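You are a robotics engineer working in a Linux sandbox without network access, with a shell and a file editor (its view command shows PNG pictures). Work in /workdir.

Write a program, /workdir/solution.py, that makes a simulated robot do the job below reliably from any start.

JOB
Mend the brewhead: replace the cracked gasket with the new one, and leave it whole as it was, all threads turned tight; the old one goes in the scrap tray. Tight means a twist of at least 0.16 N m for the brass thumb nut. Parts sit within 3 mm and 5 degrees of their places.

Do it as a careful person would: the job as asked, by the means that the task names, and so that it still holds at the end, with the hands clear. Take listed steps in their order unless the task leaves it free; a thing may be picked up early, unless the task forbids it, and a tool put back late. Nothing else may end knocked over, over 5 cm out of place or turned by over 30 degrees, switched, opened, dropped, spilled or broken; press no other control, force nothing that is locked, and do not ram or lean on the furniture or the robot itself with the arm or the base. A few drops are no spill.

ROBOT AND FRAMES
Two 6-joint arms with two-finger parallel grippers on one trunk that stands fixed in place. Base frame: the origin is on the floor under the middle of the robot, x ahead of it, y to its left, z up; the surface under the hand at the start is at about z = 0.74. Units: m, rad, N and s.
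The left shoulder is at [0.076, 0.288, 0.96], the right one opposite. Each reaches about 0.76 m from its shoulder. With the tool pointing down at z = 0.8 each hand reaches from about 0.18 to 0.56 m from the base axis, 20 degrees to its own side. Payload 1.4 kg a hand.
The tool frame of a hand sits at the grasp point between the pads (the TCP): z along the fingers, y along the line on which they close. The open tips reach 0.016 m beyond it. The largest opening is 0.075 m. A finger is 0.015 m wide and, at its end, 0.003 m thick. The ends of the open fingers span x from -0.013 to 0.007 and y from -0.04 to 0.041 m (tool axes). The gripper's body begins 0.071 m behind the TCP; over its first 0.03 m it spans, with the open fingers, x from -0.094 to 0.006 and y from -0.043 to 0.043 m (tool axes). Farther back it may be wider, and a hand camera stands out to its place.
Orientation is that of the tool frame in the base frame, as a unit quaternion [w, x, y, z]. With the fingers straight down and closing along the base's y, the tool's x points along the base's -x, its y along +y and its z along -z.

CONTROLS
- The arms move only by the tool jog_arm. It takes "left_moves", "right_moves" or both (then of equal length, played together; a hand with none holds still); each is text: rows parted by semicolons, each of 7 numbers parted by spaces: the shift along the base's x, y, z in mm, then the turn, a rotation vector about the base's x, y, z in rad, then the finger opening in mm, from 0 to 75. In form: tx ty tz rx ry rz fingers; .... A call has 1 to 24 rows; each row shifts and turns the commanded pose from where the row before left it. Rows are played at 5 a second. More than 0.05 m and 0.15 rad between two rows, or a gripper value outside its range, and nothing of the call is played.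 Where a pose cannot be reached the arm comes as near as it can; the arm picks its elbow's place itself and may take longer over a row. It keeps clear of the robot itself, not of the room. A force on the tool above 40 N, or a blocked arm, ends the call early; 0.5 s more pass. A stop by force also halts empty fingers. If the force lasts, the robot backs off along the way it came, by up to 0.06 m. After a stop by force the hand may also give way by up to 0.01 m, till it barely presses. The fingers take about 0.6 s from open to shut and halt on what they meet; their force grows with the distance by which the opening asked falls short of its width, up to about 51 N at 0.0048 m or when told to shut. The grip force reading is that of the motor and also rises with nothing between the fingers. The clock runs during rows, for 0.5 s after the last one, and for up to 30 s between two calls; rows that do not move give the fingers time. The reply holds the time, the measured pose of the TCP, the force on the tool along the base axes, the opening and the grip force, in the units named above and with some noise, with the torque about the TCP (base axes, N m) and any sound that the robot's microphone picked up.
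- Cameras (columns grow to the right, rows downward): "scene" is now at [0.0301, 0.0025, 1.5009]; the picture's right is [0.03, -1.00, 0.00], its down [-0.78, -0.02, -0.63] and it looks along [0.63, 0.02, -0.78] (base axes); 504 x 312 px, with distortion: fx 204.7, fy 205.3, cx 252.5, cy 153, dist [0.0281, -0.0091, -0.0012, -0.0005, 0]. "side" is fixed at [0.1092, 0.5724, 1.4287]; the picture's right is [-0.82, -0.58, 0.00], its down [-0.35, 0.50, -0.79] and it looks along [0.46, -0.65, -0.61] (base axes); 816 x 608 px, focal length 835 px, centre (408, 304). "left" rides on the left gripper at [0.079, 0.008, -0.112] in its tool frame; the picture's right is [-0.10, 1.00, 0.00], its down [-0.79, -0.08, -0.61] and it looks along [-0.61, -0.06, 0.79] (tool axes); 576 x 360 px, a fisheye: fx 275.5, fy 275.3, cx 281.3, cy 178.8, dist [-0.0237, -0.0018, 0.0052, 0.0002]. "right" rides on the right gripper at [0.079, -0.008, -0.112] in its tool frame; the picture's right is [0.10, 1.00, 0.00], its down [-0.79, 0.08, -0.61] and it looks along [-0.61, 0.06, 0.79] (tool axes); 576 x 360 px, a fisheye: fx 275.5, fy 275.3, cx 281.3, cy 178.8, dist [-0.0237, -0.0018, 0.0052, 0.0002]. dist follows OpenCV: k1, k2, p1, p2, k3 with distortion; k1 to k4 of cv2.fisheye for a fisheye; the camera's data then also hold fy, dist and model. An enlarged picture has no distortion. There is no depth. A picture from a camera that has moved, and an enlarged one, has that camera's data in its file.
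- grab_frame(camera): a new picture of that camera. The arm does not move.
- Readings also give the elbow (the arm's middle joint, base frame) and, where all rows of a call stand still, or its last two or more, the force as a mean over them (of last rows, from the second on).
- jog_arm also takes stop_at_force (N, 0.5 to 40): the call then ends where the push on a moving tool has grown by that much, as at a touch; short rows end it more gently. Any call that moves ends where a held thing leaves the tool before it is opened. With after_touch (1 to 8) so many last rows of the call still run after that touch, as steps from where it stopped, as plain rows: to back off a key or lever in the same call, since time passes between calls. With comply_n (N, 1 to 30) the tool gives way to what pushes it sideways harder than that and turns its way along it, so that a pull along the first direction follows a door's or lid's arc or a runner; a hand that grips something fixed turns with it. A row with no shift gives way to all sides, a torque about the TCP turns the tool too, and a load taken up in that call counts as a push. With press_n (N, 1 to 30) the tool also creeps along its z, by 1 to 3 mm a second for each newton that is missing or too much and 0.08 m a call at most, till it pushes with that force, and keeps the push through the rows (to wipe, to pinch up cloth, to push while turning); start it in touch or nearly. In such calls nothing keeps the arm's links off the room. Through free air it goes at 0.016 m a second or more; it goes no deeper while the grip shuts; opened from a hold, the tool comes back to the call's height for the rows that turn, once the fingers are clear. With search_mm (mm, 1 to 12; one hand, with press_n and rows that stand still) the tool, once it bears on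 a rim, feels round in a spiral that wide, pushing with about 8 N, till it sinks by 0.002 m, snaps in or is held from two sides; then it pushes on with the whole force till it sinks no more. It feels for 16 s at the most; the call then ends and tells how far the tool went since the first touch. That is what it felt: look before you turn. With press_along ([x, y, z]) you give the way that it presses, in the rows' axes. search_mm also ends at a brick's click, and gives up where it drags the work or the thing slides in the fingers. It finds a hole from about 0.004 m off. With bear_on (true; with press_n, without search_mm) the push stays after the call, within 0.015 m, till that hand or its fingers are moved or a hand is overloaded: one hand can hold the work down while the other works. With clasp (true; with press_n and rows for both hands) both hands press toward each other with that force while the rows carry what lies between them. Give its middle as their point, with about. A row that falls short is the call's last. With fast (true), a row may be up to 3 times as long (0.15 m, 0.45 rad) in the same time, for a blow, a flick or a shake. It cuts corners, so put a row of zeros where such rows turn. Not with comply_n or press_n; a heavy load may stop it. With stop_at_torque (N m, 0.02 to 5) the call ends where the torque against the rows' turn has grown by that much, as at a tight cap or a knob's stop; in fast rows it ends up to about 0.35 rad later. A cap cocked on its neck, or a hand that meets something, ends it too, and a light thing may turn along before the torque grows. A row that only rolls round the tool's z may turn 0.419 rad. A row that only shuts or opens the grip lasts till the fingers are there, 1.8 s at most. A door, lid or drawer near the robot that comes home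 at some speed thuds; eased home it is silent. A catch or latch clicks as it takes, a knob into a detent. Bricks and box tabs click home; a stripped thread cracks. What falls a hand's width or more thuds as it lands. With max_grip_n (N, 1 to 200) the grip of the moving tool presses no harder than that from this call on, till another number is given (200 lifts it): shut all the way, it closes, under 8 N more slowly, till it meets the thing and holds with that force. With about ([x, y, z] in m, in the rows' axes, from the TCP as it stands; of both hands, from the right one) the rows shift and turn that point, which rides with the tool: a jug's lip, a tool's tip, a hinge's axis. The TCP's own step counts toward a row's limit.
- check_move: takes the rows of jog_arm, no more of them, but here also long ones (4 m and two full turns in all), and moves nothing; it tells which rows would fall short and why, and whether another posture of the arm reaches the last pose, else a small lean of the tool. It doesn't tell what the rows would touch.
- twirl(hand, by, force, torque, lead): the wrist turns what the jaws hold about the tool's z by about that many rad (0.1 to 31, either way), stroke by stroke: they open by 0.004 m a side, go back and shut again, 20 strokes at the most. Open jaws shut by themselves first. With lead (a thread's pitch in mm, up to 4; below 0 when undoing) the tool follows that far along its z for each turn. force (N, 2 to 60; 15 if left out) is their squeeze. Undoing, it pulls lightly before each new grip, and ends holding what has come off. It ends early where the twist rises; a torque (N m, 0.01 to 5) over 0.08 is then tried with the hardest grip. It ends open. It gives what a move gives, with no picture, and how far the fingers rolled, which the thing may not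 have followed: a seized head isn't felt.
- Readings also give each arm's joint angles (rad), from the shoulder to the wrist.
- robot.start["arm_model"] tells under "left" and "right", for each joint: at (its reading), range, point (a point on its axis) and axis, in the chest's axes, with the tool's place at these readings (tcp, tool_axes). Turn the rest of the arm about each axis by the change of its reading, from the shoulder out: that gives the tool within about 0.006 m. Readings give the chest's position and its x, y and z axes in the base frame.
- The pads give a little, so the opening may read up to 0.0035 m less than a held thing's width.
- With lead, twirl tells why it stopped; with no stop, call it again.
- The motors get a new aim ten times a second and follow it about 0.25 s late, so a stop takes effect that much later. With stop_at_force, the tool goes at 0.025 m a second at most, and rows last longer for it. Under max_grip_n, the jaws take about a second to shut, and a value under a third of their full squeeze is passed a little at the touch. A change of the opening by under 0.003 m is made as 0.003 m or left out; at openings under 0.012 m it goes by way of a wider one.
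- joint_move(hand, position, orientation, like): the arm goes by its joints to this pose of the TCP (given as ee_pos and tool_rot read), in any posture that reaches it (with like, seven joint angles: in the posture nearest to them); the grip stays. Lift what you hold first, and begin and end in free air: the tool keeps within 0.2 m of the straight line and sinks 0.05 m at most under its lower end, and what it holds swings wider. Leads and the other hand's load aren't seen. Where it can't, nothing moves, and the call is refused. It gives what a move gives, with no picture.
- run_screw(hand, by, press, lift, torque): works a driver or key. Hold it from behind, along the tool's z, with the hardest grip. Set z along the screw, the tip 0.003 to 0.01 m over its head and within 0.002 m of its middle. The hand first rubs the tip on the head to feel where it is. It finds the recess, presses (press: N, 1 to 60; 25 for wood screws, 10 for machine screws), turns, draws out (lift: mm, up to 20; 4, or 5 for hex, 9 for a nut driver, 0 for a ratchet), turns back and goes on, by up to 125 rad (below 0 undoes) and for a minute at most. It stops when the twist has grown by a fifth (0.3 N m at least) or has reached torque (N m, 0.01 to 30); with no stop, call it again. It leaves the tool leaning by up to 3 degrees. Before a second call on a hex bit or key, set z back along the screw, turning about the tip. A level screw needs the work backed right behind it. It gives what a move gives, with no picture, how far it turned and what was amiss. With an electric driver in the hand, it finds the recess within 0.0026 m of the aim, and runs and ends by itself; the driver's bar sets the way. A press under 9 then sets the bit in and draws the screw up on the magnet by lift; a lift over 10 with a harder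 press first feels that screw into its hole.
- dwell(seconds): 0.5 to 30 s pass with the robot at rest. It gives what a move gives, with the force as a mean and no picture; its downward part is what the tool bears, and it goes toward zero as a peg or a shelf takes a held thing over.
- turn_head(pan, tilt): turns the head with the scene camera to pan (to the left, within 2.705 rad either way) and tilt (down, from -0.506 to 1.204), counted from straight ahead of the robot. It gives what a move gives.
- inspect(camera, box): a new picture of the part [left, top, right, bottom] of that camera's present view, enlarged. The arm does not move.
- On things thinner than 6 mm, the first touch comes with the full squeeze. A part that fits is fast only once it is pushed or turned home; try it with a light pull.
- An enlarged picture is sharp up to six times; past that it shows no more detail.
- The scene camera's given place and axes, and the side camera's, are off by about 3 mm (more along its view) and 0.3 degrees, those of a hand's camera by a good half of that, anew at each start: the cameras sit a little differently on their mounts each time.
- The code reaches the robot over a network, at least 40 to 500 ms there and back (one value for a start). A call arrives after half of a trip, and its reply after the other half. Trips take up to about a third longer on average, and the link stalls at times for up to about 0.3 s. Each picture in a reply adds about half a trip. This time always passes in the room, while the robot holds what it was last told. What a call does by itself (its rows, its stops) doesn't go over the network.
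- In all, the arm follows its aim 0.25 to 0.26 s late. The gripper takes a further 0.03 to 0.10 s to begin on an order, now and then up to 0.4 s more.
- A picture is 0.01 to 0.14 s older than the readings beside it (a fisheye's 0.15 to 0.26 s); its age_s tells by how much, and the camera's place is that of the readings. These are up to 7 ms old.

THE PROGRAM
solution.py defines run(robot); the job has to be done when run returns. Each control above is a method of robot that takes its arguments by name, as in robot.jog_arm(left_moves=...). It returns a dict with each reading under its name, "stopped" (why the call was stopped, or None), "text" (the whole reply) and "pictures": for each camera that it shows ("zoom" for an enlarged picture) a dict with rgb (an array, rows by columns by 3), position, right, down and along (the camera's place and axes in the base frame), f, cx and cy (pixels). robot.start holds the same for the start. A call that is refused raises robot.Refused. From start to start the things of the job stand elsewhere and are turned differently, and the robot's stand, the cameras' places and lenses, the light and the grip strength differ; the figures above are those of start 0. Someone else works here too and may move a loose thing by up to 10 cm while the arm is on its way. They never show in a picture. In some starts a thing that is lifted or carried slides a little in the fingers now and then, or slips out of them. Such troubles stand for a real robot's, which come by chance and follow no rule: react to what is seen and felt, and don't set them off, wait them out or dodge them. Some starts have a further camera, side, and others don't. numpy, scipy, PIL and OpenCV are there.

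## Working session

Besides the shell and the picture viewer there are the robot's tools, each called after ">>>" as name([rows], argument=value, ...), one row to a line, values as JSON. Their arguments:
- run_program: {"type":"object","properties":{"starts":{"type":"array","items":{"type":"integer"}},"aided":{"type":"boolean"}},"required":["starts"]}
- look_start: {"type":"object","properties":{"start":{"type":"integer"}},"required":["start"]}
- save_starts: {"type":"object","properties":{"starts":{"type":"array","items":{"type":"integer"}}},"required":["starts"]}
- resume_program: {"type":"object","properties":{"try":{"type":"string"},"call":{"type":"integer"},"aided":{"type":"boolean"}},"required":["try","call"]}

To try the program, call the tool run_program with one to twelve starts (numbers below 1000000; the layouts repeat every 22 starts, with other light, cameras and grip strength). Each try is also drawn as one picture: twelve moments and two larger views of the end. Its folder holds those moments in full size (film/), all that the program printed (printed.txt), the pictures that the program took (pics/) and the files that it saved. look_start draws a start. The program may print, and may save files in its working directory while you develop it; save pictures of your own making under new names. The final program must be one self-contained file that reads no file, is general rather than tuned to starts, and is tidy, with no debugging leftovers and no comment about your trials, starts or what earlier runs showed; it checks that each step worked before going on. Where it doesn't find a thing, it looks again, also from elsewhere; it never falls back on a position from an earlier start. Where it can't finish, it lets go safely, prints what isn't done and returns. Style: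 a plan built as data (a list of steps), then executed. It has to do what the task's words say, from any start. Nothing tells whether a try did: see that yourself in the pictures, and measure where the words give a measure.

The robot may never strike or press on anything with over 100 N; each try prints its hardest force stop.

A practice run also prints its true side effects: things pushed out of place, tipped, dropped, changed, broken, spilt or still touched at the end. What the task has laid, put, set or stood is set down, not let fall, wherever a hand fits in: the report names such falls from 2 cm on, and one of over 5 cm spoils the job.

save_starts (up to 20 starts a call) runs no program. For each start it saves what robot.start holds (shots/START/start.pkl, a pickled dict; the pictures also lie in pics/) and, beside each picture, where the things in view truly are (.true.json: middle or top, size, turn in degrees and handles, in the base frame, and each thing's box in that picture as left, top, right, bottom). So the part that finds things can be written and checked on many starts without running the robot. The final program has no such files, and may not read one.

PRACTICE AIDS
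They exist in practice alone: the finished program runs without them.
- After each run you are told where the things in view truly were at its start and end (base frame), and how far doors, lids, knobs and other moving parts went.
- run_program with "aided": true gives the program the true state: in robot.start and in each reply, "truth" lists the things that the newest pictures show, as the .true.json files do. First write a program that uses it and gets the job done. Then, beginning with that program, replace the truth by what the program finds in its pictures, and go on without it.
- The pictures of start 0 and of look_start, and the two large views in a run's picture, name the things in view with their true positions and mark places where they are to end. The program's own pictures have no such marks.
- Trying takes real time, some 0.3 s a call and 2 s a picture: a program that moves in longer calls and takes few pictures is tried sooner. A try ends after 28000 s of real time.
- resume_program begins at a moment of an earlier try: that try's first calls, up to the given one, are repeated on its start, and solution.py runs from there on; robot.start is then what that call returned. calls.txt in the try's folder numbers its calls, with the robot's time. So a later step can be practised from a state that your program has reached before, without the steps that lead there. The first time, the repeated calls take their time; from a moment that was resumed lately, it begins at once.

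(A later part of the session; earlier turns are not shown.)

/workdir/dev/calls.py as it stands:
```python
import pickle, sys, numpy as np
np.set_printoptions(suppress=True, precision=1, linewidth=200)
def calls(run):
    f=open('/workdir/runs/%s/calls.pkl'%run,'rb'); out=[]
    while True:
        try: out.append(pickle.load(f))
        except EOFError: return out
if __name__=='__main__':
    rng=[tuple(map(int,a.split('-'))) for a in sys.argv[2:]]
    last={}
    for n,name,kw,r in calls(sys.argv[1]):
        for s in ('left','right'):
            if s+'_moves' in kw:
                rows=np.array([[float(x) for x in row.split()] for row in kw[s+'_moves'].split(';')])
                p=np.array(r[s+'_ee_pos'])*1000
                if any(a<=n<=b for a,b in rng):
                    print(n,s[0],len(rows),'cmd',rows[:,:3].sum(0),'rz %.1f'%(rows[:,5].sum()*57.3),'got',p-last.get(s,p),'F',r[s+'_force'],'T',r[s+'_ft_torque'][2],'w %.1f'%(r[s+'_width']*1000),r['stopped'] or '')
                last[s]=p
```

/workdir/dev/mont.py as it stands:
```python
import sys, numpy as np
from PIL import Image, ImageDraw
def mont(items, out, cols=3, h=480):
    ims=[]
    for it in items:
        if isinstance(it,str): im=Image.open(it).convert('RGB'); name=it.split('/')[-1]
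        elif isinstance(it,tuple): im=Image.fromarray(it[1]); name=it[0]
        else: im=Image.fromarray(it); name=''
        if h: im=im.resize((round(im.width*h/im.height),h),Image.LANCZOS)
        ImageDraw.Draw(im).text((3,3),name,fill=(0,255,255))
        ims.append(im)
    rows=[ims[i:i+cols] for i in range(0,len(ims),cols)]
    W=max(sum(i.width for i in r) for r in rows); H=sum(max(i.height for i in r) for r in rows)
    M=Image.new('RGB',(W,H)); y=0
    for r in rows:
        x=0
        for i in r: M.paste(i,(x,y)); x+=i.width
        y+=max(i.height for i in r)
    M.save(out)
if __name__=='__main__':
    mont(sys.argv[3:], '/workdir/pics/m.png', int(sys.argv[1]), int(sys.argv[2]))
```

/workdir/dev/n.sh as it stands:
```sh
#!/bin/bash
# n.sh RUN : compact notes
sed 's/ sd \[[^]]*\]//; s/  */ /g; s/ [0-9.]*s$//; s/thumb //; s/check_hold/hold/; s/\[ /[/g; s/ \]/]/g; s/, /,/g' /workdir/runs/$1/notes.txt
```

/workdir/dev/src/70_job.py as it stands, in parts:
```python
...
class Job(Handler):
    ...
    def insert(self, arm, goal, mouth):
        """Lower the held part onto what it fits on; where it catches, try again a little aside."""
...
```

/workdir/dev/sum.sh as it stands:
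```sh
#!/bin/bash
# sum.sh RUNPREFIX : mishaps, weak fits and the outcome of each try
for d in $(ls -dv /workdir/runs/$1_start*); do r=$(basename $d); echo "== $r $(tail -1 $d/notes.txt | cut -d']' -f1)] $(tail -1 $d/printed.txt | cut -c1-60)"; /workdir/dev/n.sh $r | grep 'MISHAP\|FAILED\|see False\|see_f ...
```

>>> run_program(starts=[0,1,2,3,4,5,6,7,8,9,10,11], aided=true)

```text
start 0: the program ran to its end; ended at 627 s after 464 calls; force stops 0; side effects: none; picture: runs/012_start0/film.png
truly, at the start (base frame, m): new gasket middle [0.496, -0.061, 0.746], turned -95.0 degrees; shower screen middle [0.55, 0.13, 0.807], turned -90.0 degrees; black clamp plate middle [0.55, 0.13, 0.81], turned -90.0 degrees; brass thumb nut middle [0.55, 0.176, 0.824], turned -90.0 degrees; brass thumb nut middle [0.55, 0.084, 0.824], turned -90.0 degrees; cracked gasket middle [0.55, 0.13, 0.796], turned -90.0 degrees; scrap tray top [0.55, -0.19, 0.744], turned -90.0 degrees; scrap tray middle [0.55, -0.19, 0.752], turned -90.0 degrees
truly, at the end (base frame, m): new gasket middle [0.496, -0.061, 0.746], turned -95.0 degrees; shower screen middle [0.383, 0.272, 0.751], turned -90.0 degrees; black clamp plate middle [0.493, 0.323, 0.744], turned -90.0 degrees; brass thumb nut middle [0.411, 0.196, 0.748], turned 2.0 degrees; brass thumb nut middle [0.395, 0.129, 0.748], turned -77.0 degrees; cracked gasket middle [0.406, 0.003, 0.746], turned -95.0 degrees; scrap tray top [0.55, -0.19, 0.744], turned -90.0 degrees; scrap tray middle [0.55, -0.19, 0.752], turned -90.0 degrees
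Stopped: the cracked gasket cannot be held so that it goes to its place. Not done: put the cracked gasket in the scrap tray; fit the new gasket; put the shower screen back; put the clamp plate back; screw on the first thumb nut; screw on the second thumb nut; tighten the first thumb nut; tighten the second thumb nut; take the hands clear.

start 1: the program ran to its end; ended at 663 s after 479 calls; force stops 0; side effects: none; picture: runs/012_start1/film.png
truly, at the start (base frame, m): new gasket middle [0.498, -0.03, 0.746], turned -80.0 degrees; shower screen middle [0.55, 0.13, 0.807], turned -90.0 degrees; black clamp plate middle [0.55, 0.13, 0.81], turned -90.0 degrees; brass thumb nut middle [0.55, 0.176, 0.824], turned -90.0 degrees; brass thumb nut middle [0.55, 0.084, 0.824], turned -90.0 degrees; cracked gasket middle [0.55, 0.13, 0.796], turned -90.0 degrees; scrap tray top [0.55, -0.19, 0.744], turned -90.0 degrees; scrap tray middle [0.55, -0.19, 0.752], turned -90.0 degrees
truly, at the end (base frame, m): new gasket middle [0.498, -0.03, 0.746], turned -80.0 degrees; shower screen middle [0.346, 0.165, 0.751], turned -90.0 degrees; black clamp plate middle [0.444, 0.305, 0.744], turned -90.0 degrees; brass thumb nut middle [0.399, 0.197, 0.748], turned -69.0 degrees; brass thumb nut middle [0.396, 0.128, 0.748], turned 136.0 degrees; cracked gasket middle [0.397, 0.003, 0.746], turned -102.0 degrees; scrap tray top [0.55, -0.19, 0.744], turned -90.0 degrees; scrap tray middle [0.55, -0.19, 0.752], turned -90.0 degrees
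Stopped: the cracked gasket cannot be held so that it goes to its place. Not done: put the cracked gasket in the scrap tray; fit the new gasket; put the shower screen back; put the clamp plate back; screw on the first thumb nut; screw on the second thumb nut; tighten the first thumb nut; tighten the second thumb nut; take the hands clear.

start 2: the program ran to its end; ended at 843 s after 493 calls; force stops 0; side effects: none; picture: runs/012_start2/film.png
truly, at the start (base frame, m): new gasket middle [0.477, -0.054, 0.746], turned -84.0 degrees; shower screen middle [0.55, 0.13, 0.807], turned -90.0 degrees; black clamp plate middle [0.55, 0.13, 0.81], turned -90.0 degrees; brass thumb nut middle [0.55, 0.176, 0.824], turned -90.0 degrees; brass thumb nut middle [0.55, 0.084, 0.824], turned -90.0 degrees; cracked gasket middle [0.55, 0.13, 0.796], turned -90.0 degrees; scrap tray top [0.55, -0.19, 0.744], turned -90.0 degrees; scrap tray middle [0.55, -0.19, 0.752], turned -90.0 degrees
truly, at the end (base frame, m): new gasket middle [0.477, -0.054, 0.746], turned -84.0 degrees; shower screen middle [0.382, 0.258, 0.751], turned -89.0 degrees; black clamp plate middle [0.471, 0.315, 0.744], turned -90.0 degrees; brass thumb nut middle [0.409, 0.197, 0.748], turned -75.0 degrees; brass thumb nut middle [0.394, 0.131, 0.748], turned 67.0 degrees; cracked gasket middle [0.395, 0.01, 0.746], turned -98.0 degrees; scrap tray top [0.55, -0.19, 0.744], turned -90.0 degrees; scrap tray middle [0.55, -0.19, 0.752], turned -90.0 degrees
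Trying to lay the first thumb nut aside: stopped in row 11 (left hand): the held thing left the tool; the commanded pose is now the measured one.
Stopped: the cracked gasket cannot be held so that it goes to its place. Not done: put the cracked gasket in the scrap tray; fit the new gasket; put the shower screen back; put the clamp plate back; screw on the first thumb nut; screw on the second thumb nut; tighten the first thumb nut; tighten the second thumb nut; take the hands clear.

start 3: the program ran to its end; ended at 714 s after 484 calls; force stops 0; side effects: none; picture: runs/012_start3/film.png
truly, at the start (base frame, m): new gasket middle [0.457, -0.047, 0.746], turned -113.0 degrees; shower screen middle [0.55, 0.13, 0.807], turned -90.0 degrees; black clamp plate middle [0.55, 0.13, 0.81], turned -90.0 degrees; brass thumb nut middle [0.55, 0.176, 0.824], turned -90.0 degrees; brass thumb nut middle [0.55, 0.084, 0.824], turned -90.0 degrees; cracked gasket middle [0.55, 0.13, 0.796], turned -90.0 degrees; scrap tray top [0.55, -0.19, 0.744], turned -90.0 degrees; scrap tray middle [0.55, -0.19, 0.752], turned -90.0 degrees
truly, at the end (base frame, m): new gasket middle [0.457, -0.047, 0.746], turned -113.0 degrees; shower screen middle [0.357, 0.177, 0.751], turned -60.0 degrees; black clamp plate middle [0.451, 0.309, 0.744], turned -90.0 degrees; brass thumb nut middle [0.406, 0.203, 0.748], turned 3.0 degrees; brass thumb nut middle [0.394, 0.134, 0.748], turned -46.0 degrees; cracked gasket middle [0.388, 0.033, 0.746], turned -98.0 degrees; scrap tray top [0.55, -0.19, 0.744], turned -90.0 degrees; scrap tray middle [0.55, -0.19, 0.752], turned -90.0 degrees
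Stopped: the cracked gasket cannot be held so that it goes to its place. Not done: put the cracked gasket in the scrap tray; fit the new gasket; put the shower screen back; put the clamp plate back; screw on the first thumb nut; screw on the second thumb nut; tighten the first thumb nut; tighten the second thumb nut; take the hands clear.

start 4: the program ran to its end; ended at 857 s after 454 calls; force stops 0; side effects: none; picture: runs/012_start4/film.png
truly, at the start (base frame, m): new gasket middle [0.479, -0.057, 0.746], turned -81.0 degrees; shower screen middle [0.55, 0.13, 0.807], turned -90.0 degrees; black clamp plate middle [0.55, 0.13, 0.81], turned -90.0 degrees; brass thumb nut middle [0.55, 0.176, 0.824], turned -90.0 degrees; brass thumb nut middle [0.55, 0.084, 0.824], turned -90.0 degrees; cracked gasket middle [0.55, 0.13, 0.796], turned -90.0 degrees; scrap tray top [0.55, -0.19, 0.744], turned -90.0 degrees; scrap tray middle [0.55, -0.19, 0.752], turned -90.0 degrees; leaflet middle [0.751, 0.237, 0.873], turned -77.0 degrees
truly, at the end (base frame, m): new gasket middle [0.479, -0.057, 0.746], turned -81.0 degrees; shower screen middle [0.352, 0.168, 0.751], turned -90.0 degrees; black clamp plate middle [0.444, 0.306, 0.744], turned -89.0 degrees; brass thumb nut middle [0.403, 0.196, 0.748], turned 3.0 degrees; brass thumb nut middle [0.393, 0.129, 0.748], turned -6.0 degrees; cracked gasket middle [0.393, 0.006, 0.746], turned -103.0 degrees; scrap tray top [0.55, -0.19, 0.744], turned -90.0 degrees; scrap tray middle [0.55, -0.19, 0.752], turned -90.0 degrees
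Stopped: the cracked gasket cannot be held so that it goes to its place. Not done: put the cracked gasket in the scrap tray; fit the new gasket; put the shower screen back; put the clamp plate back; screw on the first thumb nut; screw on the second thumb nut; tighten the first thumb nut; tighten the second thumb nut; take the hands clear.

start 5: the program ran to its end; ended at 637 s after 485 calls; force stops 0; side effects: none; picture: runs/012_start5/film.png
truly, at the start (base frame, m): new gasket middle [0.484, -0.087, 0.746], turned -85.0 degrees; shower screen middle [0.55, 0.13, 0.807], turned -90.0 degrees; black clamp plate middle [0.55, 0.13, 0.81], turned -90.0 degrees; brass thumb nut middle [0.55, 0.176, 0.824], turned -90.0 degrees; brass thumb nut middle [0.55, 0.084, 0.824], turned -90.0 degrees; cracked gasket middle [0.55, 0.13, 0.796], turned -90.0 degrees; scrap tray top [0.55, -0.19, 0.744], turned -90.0 degrees; scrap tray middle [0.55, -0.19, 0.752], turned -90.0 degrees
truly, at the end (base frame, m): new gasket middle [0.484, -0.087, 0.746], turned -85.0 degrees; shower screen middle [0.38, 0.267, 0.751], turned -89.0 degrees; black clamp plate middle [0.486, 0.323, 0.744], turned -90.0 degrees; brass thumb nut middle [0.411, 0.202, 0.748], turned -87.0 degrees; brass thumb nut middle [0.394, 0.136, 0.748], turned 0.0 degrees; cracked gasket middle [0.409, 0.005, 0.746], turned -101.0 degrees; scrap tray top [0.55, -0.19, 0.744], turned -90.0 degrees; scrap tray middle [0.55, -0.19, 0.752], turned -90.0 degrees
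Stopped: the cracked gasket cannot be held so that it goes to its place. Not done: put the cracked gasket in the scrap tray; fit the new gasket; put the shower screen back; put the clamp plate back; screw on the first thumb nut; screw on the second thumb nut; tighten the first thumb nut; tighten the second thumb nut; take the hands clear.

start 6: the program ran to its end; ended at 776 s after 472 calls; force stops 0; side effects: none; picture: runs/012_start6/film.png
truly, at the start (base frame, m): new gasket middle [0.502, -0.051, 0.746], turned -111.0 degrees; shower screen middle [0.55, 0.13, 0.807], turned -90.0 degrees; black clamp plate middle [0.55, 0.13, 0.81], turned -90.0 degrees; brass thumb nut middle [0.55, 0.176, 0.824], turned -90.0 degrees; brass thumb nut middle [0.55, 0.084, 0.824], turned -90.0 degrees; cracked gasket middle [0.55, 0.13, 0.796], turned -90.0 degrees; scrap tray top [0.55, -0.19, 0.744], turned -90.0 degrees; scrap tray middle [0.55, -0.19, 0.752], turned -90.0 degrees
truly, at the end (base frame, m): new gasket middle [0.502, -0.051, 0.746], turned -111.0 degrees; shower screen middle [0.372, 0.261, 0.751], turned -89.0 degrees; black clamp plate middle [0.476, 0.314, 0.744], turned -90.0 degrees; brass thumb nut middle [0.404, 0.198, 0.748], turned 3.0 degrees; brass thumb nut middle [0.395, 0.129, 0.748], turned 2.0 degrees; cracked gasket middle [0.402, 0.001, 0.746], turned -101.0 degrees; scrap tray top [0.55, -0.19, 0.744], turned -90.0 degrees; scrap tray middle [0.55, -0.19, 0.752], turned -90.0 degrees
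Stopped: the cracked gasket cannot be held so that it goes to its place. Not done: put the cracked gasket in the scrap tray; fit the new gasket; put the shower screen back; put the clamp plate back; screw on the first thumb nut; screw on the second thumb nut; tighten the first thumb nut; tighten the second thumb nut; take the hands clear.

start 7: the program ran to its end; ended at 693 s after 488 calls; force stops 0; side effects: none; picture: runs/012_start7/film.png
truly, at the start (base frame, m): new gasket middle [0.453, -0.023, 0.746], turned -98.0 degrees; shower screen middle [0.55, 0.13, 0.807], turned -90.0 degrees; black clamp plate middle [0.55, 0.13, 0.81], turned -90.0 degrees; brass thumb nut middle [0.55, 0.176, 0.824], turned -90.0 degrees; brass thumb nut middle [0.55, 0.084, 0.824], turned -90.0 degrees; cracked gasket middle [0.55, 0.13, 0.796], turned -90.0 degrees; scrap tray top [0.55, -0.19, 0.744], turned -90.0 degrees; scrap tray middle [0.55, -0.19, 0.752], turned -90.0 degrees
truly, at the end (base frame, m): new gasket middle [0.453, -0.023, 0.746], turned -98.0 degrees; shower screen middle [0.358, 0.168, 0.751], turned -60.0 degrees; black clamp plate middle [0.439, 0.309, 0.744], turned -90.0 degrees; brass thumb nut middle [0.405, 0.197, 0.748], turned 4.0 degrees; brass thumb nut middle [0.394, 0.129, 0.748], turned -33.0 degrees; cracked gasket middle [0.353, 0.009, 0.746], turned -91.0 degrees; scrap tray top [0.55, -0.19, 0.744], turned -90.0 degrees; scrap tray middle [0.55, -0.19, 0.752], turned -90.0 degrees
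Trying to undo the first thumb nut: stopped in row 16 (left hand): the held thing left the tool; the commanded pose is now the measured one.
Stopped: the cracked gasket cannot be held so that it goes to its place. Not done: put the cracked gasket in the scrap tray; fit the new gasket; put the shower screen back; put the clamp plate back; screw on the first thumb nut; screw on the second thumb nut; tighten the first thumb nut; tighten the second thumb nut; take the hands clear.

start 8: the program ran to its end; ended at 694 s after 493 calls; force stops 0; side effects: none; picture: runs/012_start8/film.png
truly, at the start (base frame, m): new gasket middle [0.459, -0.066, 0.746], turned -76.0 degrees; shower screen middle [0.55, 0.13, 0.807], turned -90.0 degrees; black clamp plate middle [0.55, 0.13, 0.81], turned -90.0 degrees; brass thumb nut middle [0.55, 0.176, 0.824], turned -90.0 degrees; brass thumb nut middle [0.55, 0.084, 0.824], turned -90.0 degrees; cracked gasket middle [0.55, 0.13, 0.796], turned -90.0 degrees; scrap tray top [0.55, -0.19, 0.744], turned -90.0 degrees; scrap tray middle [0.55, -0.19, 0.752], turned -90.0 degrees
truly, at the end (base frame, m): new gasket middle [0.459, -0.066, 0.746], turned -76.0 degrees; shower screen middle [0.363, 0.17, 0.751], turned -35.0 degrees; black clamp plate middle [0.444, 0.309, 0.744], turned -89.0 degrees; brass thumb nut middle [0.407, 0.199, 0.748], turned 2.0 degrees; brass thumb nut middle [0.396, 0.128, 0.748], turned -7.0 degrees; cracked gasket middle [0.393, 0.016, 0.746], turned -102.0 degrees; scrap tray top [0.55, -0.19, 0.744], turned -90.0 degrees; scrap tray middle [0.55, -0.19, 0.752], turned -90.0 degrees
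Trying to take off the shower screen: stopped in row 8 (left hand): the held thing left the tool; the commanded pose is now the measured one.
Trying to take off the shower screen: the shower screen has left the fingers.
Stopped: the cracked gasket cannot be held so that it goes to its place. Not done: put the cracked gasket in the scrap tray; fit the new gasket; put the shower screen back; put the clamp plate back; screw on the first thumb nut; screw on the second thumb nut; tighten the first thumb nut; tighten the second thumb nut; take the hands clear.

start 9: the program ran to its end; ended at 715 s after 480 calls; force stops 0; side effects: none; picture: runs/012_start9/film.png
truly, at the start (base frame, m): new gasket middle [0.484, -0.006, 0.746], turned -54.0 degrees; shower screen middle [0.55, 0.13, 0.807], turned -90.0 degrees; black clamp plate middle [0.55, 0.13, 0.81], turned -90.0 degrees; brass thumb nut middle [0.55, 0.176, 0.824], turned -90.0 degrees; brass thumb nut middle [0.55, 0.084, 0.824], turned -90.0 degrees; cracked gasket middle [0.55, 0.13, 0.796], turned -90.0 degrees; scrap tray top [0.55, -0.19, 0.744], turned -90.0 degrees; scrap tray middle [0.55, -0.19, 0.752], turned -90.0 degrees
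truly, at the end (base frame, m): new gasket middle [0.484, -0.006, 0.746], turned -54.0 degrees; shower screen middle [0.357, 0.17, 0.751], turned -88.0 degrees; black clamp plate middle [0.447, 0.311, 0.744], turned -90.0 degrees; brass thumb nut middle [0.408, 0.2, 0.748], turned 1.0 degrees; brass thumb nut middle [0.395, 0.131, 0.748], turned -36.0 degrees; cracked gasket middle [0.381, 0.011, 0.746], turned -96.0 degrees; scrap tray top [0.55, -0.19, 0.744], turned -90.0 degrees; scrap tray middle [0.55, -0.19, 0.752], turned -90.0 degrees
Stopped: the cracked gasket cannot be held so that it goes to its place. Not done: put the cracked gasket in the scrap tray; fit the new gasket; put the shower screen back; put the clamp plate back; screw on the first thumb nut; screw on the second thumb nut; tighten the first thumb nut; tighten the second thumb nut; take the hands clear.

start 10: the program ran to its end; ended at 659 s after 475 calls; force stops 0; side effects: none; picture: runs/012_start10/film.png
truly, at the start (base frame, m): new gasket middle [0.501, -0.033, 0.746], turned -66.0 degrees; shower screen middle [0.55, 0.13, 0.807], turned -90.0 degrees; black clamp plate middle [0.55, 0.13, 0.81], turned -90.0 degrees; brass thumb nut middle [0.55, 0.176, 0.824], turned -90.0 degrees; brass thumb nut middle [0.55, 0.084, 0.824], turned -90.0 degrees; cracked gasket middle [0.55, 0.13, 0.796], turned -90.0 degrees; scrap tray top [0.55, -0.19, 0.744], turned -90.0 degrees; scrap tray middle [0.55, -0.19, 0.752], turned -90.0 degrees
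truly, at the end (base frame, m): new gasket middle [0.501, -0.033, 0.746], turned -66.0 degrees; shower screen middle [0.345, 0.162, 0.751], turned -89.0 degrees; black clamp plate middle [0.44, 0.304, 0.744], turned -90.0 degrees; brass thumb nut middle [0.397, 0.197, 0.748], turned 5.0 degrees; brass thumb nut middle [0.394, 0.127, 0.748], turned 102.0 degrees; cracked gasket middle [0.395, -0.002, 0.746], turned -103.0 degrees; scrap tray top [0.55, -0.19, 0.744], turned -90.0 degrees; scrap tray middle [0.55, -0.19, 0.752], turned -90.0 degrees
Stopped: the cracked gasket cannot be held so that it goes to its place. Not done: put the cracked gasket in the scrap tray; fit the new gasket; put the shower screen back; put the clamp plate back; screw on the first thumb nut; screw on the second thumb nut; tighten the first thumb nut; tighten the second thumb nut; take the hands clear.

start 11: the program ran to its end; ended at 212 s after 132 calls; force stops 0; side effects: none; picture: runs/012_start11/film.png
truly, at the start (base frame, m): new gasket middle [0.461, -0.012, 0.746], turned -54.0 degrees; shower screen middle [0.55, 0.13, 0.807], turned -90.0 degrees; black clamp plate middle [0.55, 0.13, 0.81], turned -90.0 degrees; brass thumb nut middle [0.55, 0.176, 0.824], turned -90.0 degrees; brass thumb nut middle [0.55, 0.084, 0.824], turned -90.0 degrees; cracked gasket middle [0.55, 0.13, 0.796], turned -90.0 degrees; scrap tray top [0.55, -0.19, 0.744], turned -90.0 degrees; scrap tray middle [0.55, -0.19, 0.752], turned -90.0 degrees
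truly, at the end (base frame, m): new gasket middle [0.461, -0.012, 0.746], turned -54.0 degrees; shower screen middle [0.55, 0.13, 0.807], turned -90.0 degrees; black clamp plate middle [0.549, 0.13, 0.81], turned -90.0 degrees; brass thumb nut middle [0.55, 0.176, 0.824], turned -90.0 degrees; brass thumb nut middle [0.55, 0.084, 0.829], turned -77.0 degrees; cracked gasket middle [0.55, 0.13, 0.796], turned -90.0 degrees; scrap tray top [0.55, -0.19, 0.744], turned -90.0 degrees; scrap tray middle [0.55, -0.19, 0.752], turned -90.0 degrees
Trying to undo the first thumb nut: the first thumb nut is not on its stud.
Trying to lay the first thumb nut aside: stopped in row 8 (left hand): the held thing left the tool; the commanded pose is now the measured one.
Stopped: no hand can get at the first thumb nut. Not done: lay the first thumb nut aside; undo the second thumb nut; lay the second thumb nut aside; take off the clamp plate; take off the shower screen; put the cracked gasket in the scrap tray; fit the new gasket; put the shower screen back; put the clamp plate back; screw on the first thumb nut; screw on the second thumb nut; tighten the first thumb nut; tighten the second thumb nut; take the hands clear.
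```

```bash
cd /workdir && dev/n.sh 012_start0 | sed -n '/STEP 8/,$p' | grep 'best_hold\|reaches' | head -12 | cut -c1-120; dev/sum.sh 012 170 | grep -v 'FAILED\|^== '; dev/n.sh 012_start11 | grep -v 'BODY' | sed -n '/STEP 2/,/MISHAP/p' | tail -8 | cut -c1-170
```

```text
[296 506s] best_hold right cracked gasket 25 None
[296 506s] best_hold right cracked gasket 25 None
[297 506s] best_hold left cracked gasket 25 -50
[330 538s] reaches False [389.6 18.3 762.7] yaw -158.7 tilt 155.0
[331 538s] reaches False [408.9 -20.9 762.7] yaw -148.7 tilt 155.0
[332 538s] reaches False [386.6 15.9 762.7] yaw -148.7 tilt 155.0
[333 538s] reaches False [392.9 20.2 762.7] yaw -168.7 tilt 155.0
[334 538s] reaches False [405.2 -21.8 762.7] yaw -158.7 tilt 155.0
[335 538s] reaches False [401.3 -22. 762.7] yaw -168.7 tilt 155.0
[335 538s] best_hold right cracked gasket 25 None
[336 538s] reaches False [384.1 13. 762.7] yaw -138.7 tilt 155.0
[337 538s] reaches False [412.4 -19.4 762.7] yaw -138.7 tilt 155.0
[123 293s] MISHAP stopped in row 11 (left hand): the held thing left the tool; the commanded pose is now the measured one
[126 297s] see_fallen False first nut [427.5 118.6 795.9] y-0 t0.0 | [550,176,824] y-90.0 t0 [351,89,748] y66.0 t0
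[62 100s] MISHAP stopped in row 16 (left hand): the held thing left the tool; the commanded pose is now the measured one
[286 526s] MISHAP stopped in row 8 (left hand): the held thing left the tool; the commanded pose is now the measured one
[289 529s] MISHAP the shower screen has left the fingers
[292 533s] see_fallen False shower screen [362.2 174.8 777.5] y30 t0.0 | [446,91,751] y-50.0 t0
[103 183s] MISHAP the first nut is not on its stud
[122 201s] MISHAP stopped in row 8 (left hand): the held thing left the tool; the commanded pose is now the measured one
[125 204s] see_fallen False first nut [456. 112.3 841.] y0 t0.0 | [550,176,824] y-90.0 t0 [550,84,829] y-77.0 t0
[98 172s] stroke miss [1.2 -0.2 1.3] lag [2.6 -2.5 3.6] -> [-1.4 -1.4 -0.9 -0.6 0.8 -0.] dz -4.43 w 25.5 F -0.3 T -0.09
[100 175s] find f0100_030_NUT score 0.82 moved [-0.6 -0.3 1. 0.3 0.1 0.]
[100 175s] see True first nut [548.6 84.8 826.9] y-0 t0.0 | [550,176,824] y-90.0 t0 [550,84,829] y-179.0 t0
[100 175s] sink True [-0.1 -1.2 -4. 0.4 -0.3 0.3] pressure -0.46 F 0.2 idle 0.5 trail [0.4 -0.7 4.2 0.1 -0.4 -0.1]
[101 179s] stroke miss [-0.1 -1.2 -1.] lag [2.2 -3.3 3.7] -> [-1.4 0.2 2.6 -0.2 0.7 -0.] dz -1.05 w 25.5 F -0.9 T -0.07
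[103 183s] find f0103_031_NUT score 0.85 moved [-1.7 0.9 -2.4 0.6 0.4 0.]
[103 183s] see True first nut [546.9 85.7 824.4] y0 t0.0 | [550,176,824] y-90.0 t0 [550,84,829] y-91.0 t0
[103 183s] MISHAP the first nut is not on its stud
```

```bash
cd /workdir && python3 dev/calls.py 012_start7 59-64 | cut -c1-150; python3 dev/calls.py 012_start8 284-289| cut -c1-150; python3 dev/calls.py 012_start2 121-125| cut -c1-150; python3 - <<'E'
import sys; sys.path.insert(0,'/workdir/dev')
from calls import calls
for run,a,b,w in (('012_start8',284,289,'screen'),('012_start2',121,126,'nut')):
    for n,name,kw,r in calls(run):
        if a<=n<=b: print(n,name,[([round(c*1000) for c in t['centre']],t['yaw'],t['tilt']) for t in r.get('truth',[]) if w in t['name']], [round(v*1000) for v in r.get('left_ee_pos',[])])
E
dev/n.sh 012_start2 | sed -n '/MISHAP/,/STEP 4/p' | grep 'spot\|see\|NUT' | cut -c1-150 | head -8
python3 dev/mont.py 4 300 runs/012_start11/f0100*.jpg runs/012_start11/f0103*.jpg runs/012_start2/f0126*.jpg $(ls runs/012_start2/f01[34]*NUT.jpg | sed -n 2p)
```

```text
59 l 15 cmd [-3.5 -8.1  1.7] rz 115.8 got [-7.  -7.7 -4.6] F [-6.9, 3.4, -2.2] T -0.08 w 25.5 
60 l 16 cmd [ 2.7  7.4 -3. ] rz -115.9 got [ 4.5  7.3 -0.9] F [3.4, -1.5, 0.7] T 0.04 w 46.6 
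62 l 16 cmd [-0.7 -9.2  1.8] rz 115.9 got [18.5  0.7  9.5] F [-1.0, 0.6, 0.0] T -0.02 w 0.0 stopped in row 16 (left hand): the held thing left the too
63 l 2 cmd [0. 0. 0.] rz 0.0 got [-0.9 -0.4 -1.2] F [3.2, -1.8, 0.4] T 0.02 w 18.0 
64 l 7 cmd [ 0.  0. 36.] rz 0.0 got [-0.9  0.  35.5] F [-1.8, 1.7, -0.7] T -0.02 w 18.0 
284 inspect [([545, 131, 823], -90.0, 1)] []
285 check_move [([545, 131, 823], -90.0, 1)] []
286 jog_arm [([446, 91, 751], -50.0, 0)] [433, 151, 862]
287 check_move [([446, 91, 751], -50.0, 0)] []
288 jog_arm [([446, 91, 751], -50.0, 0)] [357, 163, 806]
289 inspect [([446, 91, 751], -50.0, 0)] []
121 inspect [([550, 176, 824], -90.0, 0), ([546, 82, 861], -86.0, 1)] []
122 check_move [([550, 176, 824], -90.0, 0), ([546, 82, 861], -86.0, 1)] []
123 jog_arm [([550, 176, 824], -90.0, 0), ([350, 96, 752], 39.0, 47)] [427, 117, 801]
124 jog_arm [([550, 176, 824], -90.0, 0), ([351, 89, 748], 66.0, 0)] [427, 118, 840]
125 jog_arm [([550, 176, 824], -90.0, 0), ([351, 89, 748], 66.0, 0)] [428, 118, 842]
126 inspect [([550, 176, 824], -90.0, 0), ([351, 89, 748], 66.0, 0)] []
[126 297s] find f0126_037_NUT score 0.46 moved [36.8 -5.3 42.6 2.9 -0.4 -0.]
[126 297s] see_fallen False first nut [427.5 118.6 795.9] y-0 t0.0 | [550,176,824] y-90.0 t0 [351,89,748] y66.0 t0
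[132 304s] find f0132_038_NUT score 0.83 moved [8.2 1.6 -2.9 0. 0. -0.]
[132 304s] spot True first nut [353.7 89.6 745.6] y-0 t0.0 | [550,176,824] y-90.0 t0 [351,89,748] y66.0 t0
[136 314s] find f0136_040_NUT score 0.97 moved [-2.3 -0.9 3.2 0.1 0.2 0.]
[136 314s] see True first nut [351.4 88.8 748.8] y0 t0.0 | [550,176,824] y-90.0 t0 [351,89,748] y66.0 t0
[145 325s] find f0145_041_NUT score 0.76 moved [-0.4 0.7 0.4 0.1 0.6 0.]
[147 328s] find f0147_042_NUT score 0.79 moved [0. -0.3 0.4 -0. 0. 0.]Traceback (most recent call last):
  File "/workdir/dev/calls.py", line 15, in <module>
    p=np.array(r[s+'_ee_pos'])*1000
               ~^^^^^^^^^^^^^
KeyError: 'left_ee_pos'
Traceback (most recent call last):
  File "/workdir/dev/calls.py", line 15, in <module>
    p=np.array(r[s+'_ee_pos'])*1000
               ~^^^^^^^^^^^^^
KeyError: 'left_ee_pos'
Traceback (most recent call last):
  File "/workdir/dev/calls.py", line 15, in <module>
    p=np.array(r[s+'_ee_pos'])*1000
               ~^^^^^^^^^^^^^
KeyError: 'left_ee_pos'
```

View /workdir/pics/m.png

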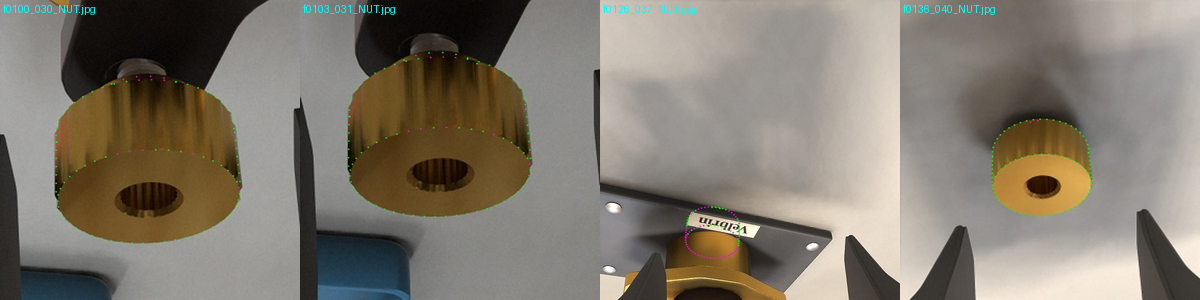

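```bash
cd /workdir && sed -i "s/            if s+'_moves' in kw:/            if s+'_moves' in kw and name=='jog_arm':/" dev/calls.py && cat > dev/strokes.py <<'E'
import re,sys,glob,numpy as np
np.set_printoptions(suppress=True,precision=1,linewidth=200)
for d in sorted(glob.glob('/workdir/runs/%s_start*'%sys.argv[1]),key=lambda p:int(p.split('start')[-1])):
    R=[[float(x) for x in re.findall(r'-?\d+\.?\d*',l.split('stroke miss')[1])] for l in open(d+'/notes.txt') if 'stroke miss' in l]
    if not R: continue
    R=np.array(R); print(d.split('_')[-1],len(R),'miss mean',R[:,:3].mean(0),'max',abs(R[:,:3]).max(0),'lag',R[:,3:6].mean(0),'endlag',abs(R[:,6:8]).max(0),'dz',np.percentile(R[:,12],[0,50,90]))
E
python3 dev/strokes.py 012; dev/n.sh 012_start7 | grep stroke | sed -n 3,7p | cut -c1-150
```

```text
start0 39 miss mean [-0.  -0.  -0.4] max [3.7 1.4 3.2] lag [ 0.  -0.1  2.3] endlag [6.3 3. ] dz [-4.  -0.8  1.8]
start1 40 miss mean [-0.   0.  -0.4] max [3.  1.7 3. ] lag [-1.2 -2.7  4.3] endlag [3.9 4.2] dz [-4.4 -0.1  1.6]
start2 41 miss mean [-0.1 -0.2 -0.3] max [2.5 2.6 3.7] lag [-0.1 -2.   3.7] endlag [4.3 3.9] dz [-8.8 -1.4  0.1]
start3 41 miss mean [ 0.1 -0.  -0.5] max [2.2 1.2 6.4] lag [ 2.7 -2.8  3.7] endlag [5.8 5.2] dz [-3.8 -0.7  1.3]
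start4 40 miss mean [-0.2  0.1 -0.7] max [2.3 1.7 5.7] lag [ 1.6 -1.8  0.9] endlag [4.3 3.1] dz [-3.5 -0.5  1.5]
start5 42 miss mean [-0.1 -0.2 -0.2] max [1.8 1.5 4.7] lag [-0.3 -4.   4.9] endlag [3.5 4.6] dz [-5.2 -1.4  0.6]
start6 40 miss mean [ 0.1 -0.1 -0.3] max [1.5 1.2 3.4] lag [-0.2 -1.7  5.5] endlag [3.1 3.4] dz [-3.3 -1.   0.6]
start7 40 miss mean [-0.1  0.  -0.3] max [2.7 2.4 5. ] lag [-2.5 -2.6  2.2] endlag [4.7 2.8] dz [-6.  -0.4  1.4]
start8 40 miss mean [ 0.2  0.2 -0.5] max [3.2 3.  3.7] lag [-0.9  1.   3.7] endlag [9.7 5. ] dz [-5.6 -0.3  1. ]
start9 43 miss mean [ 0.2  0.1 -0.3] max [3.1 1.5 5.4] lag [2.3 2.5 6. ] endlag [2.9 2.6] dz [-4.8 -1.9 -0. ]
start10 41 miss mean [-0.  -0.2 -0.4] max [3.  2.4 6.1] lag [-0.9 -3.7  3.3] endlag [6.5 4.6] dz [-5.  -0.2  0.6]
start11 16 miss mean [ 0.2 -0.3 -0.1] max [1.5 1.2 3.7] lag [ 0.6 -1.6  3.6] endlag [7.6 3.9] dz [-6.4 -2.9 -1.1]
[59 90s] stroke miss [0.9 0.8 1.3] lag [2.9 -0.7 6.7] -> [-0.6 -1. 0.3 -0.3 0.2 -0.5] dz -5.96 w 25.5 F -2.2 T -0.08
[62 100s] stroke miss [-1.7 -0.2 -5.] lag [1.2 -0.9 2.2] -> [0. 0. 0. 0. 0. 0.] dz 7.76 w 0.0 F 0.0 T -0.02
[80 124s] stroke miss [-0.4 0.5 -1.2] lag [-1.8 -0.1 -0.2] -> [-0.4 0.3 -0.6 -0.5 0.4 -0.5] dz 0.07 w 26.9 F -2.5 T -0.09
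[83 133s] stroke miss [-0.7 -1.4 2.4] lag [-2.6 -1.5 2.1] -> [0.6 1.7 0.4 -0.1 -0. -0.8] dz -1.32 w 25.2 F 0.4 T -0.03
[86 141s] stroke miss [-0.3 -0.9 -1.4] lag [-2.8 -2.4 1.4] -> [-0.9 0.3 -1.4 -0.8 0.4 -0.6] dz -2.37 w 26.9 F -0.1 T -0.03
```

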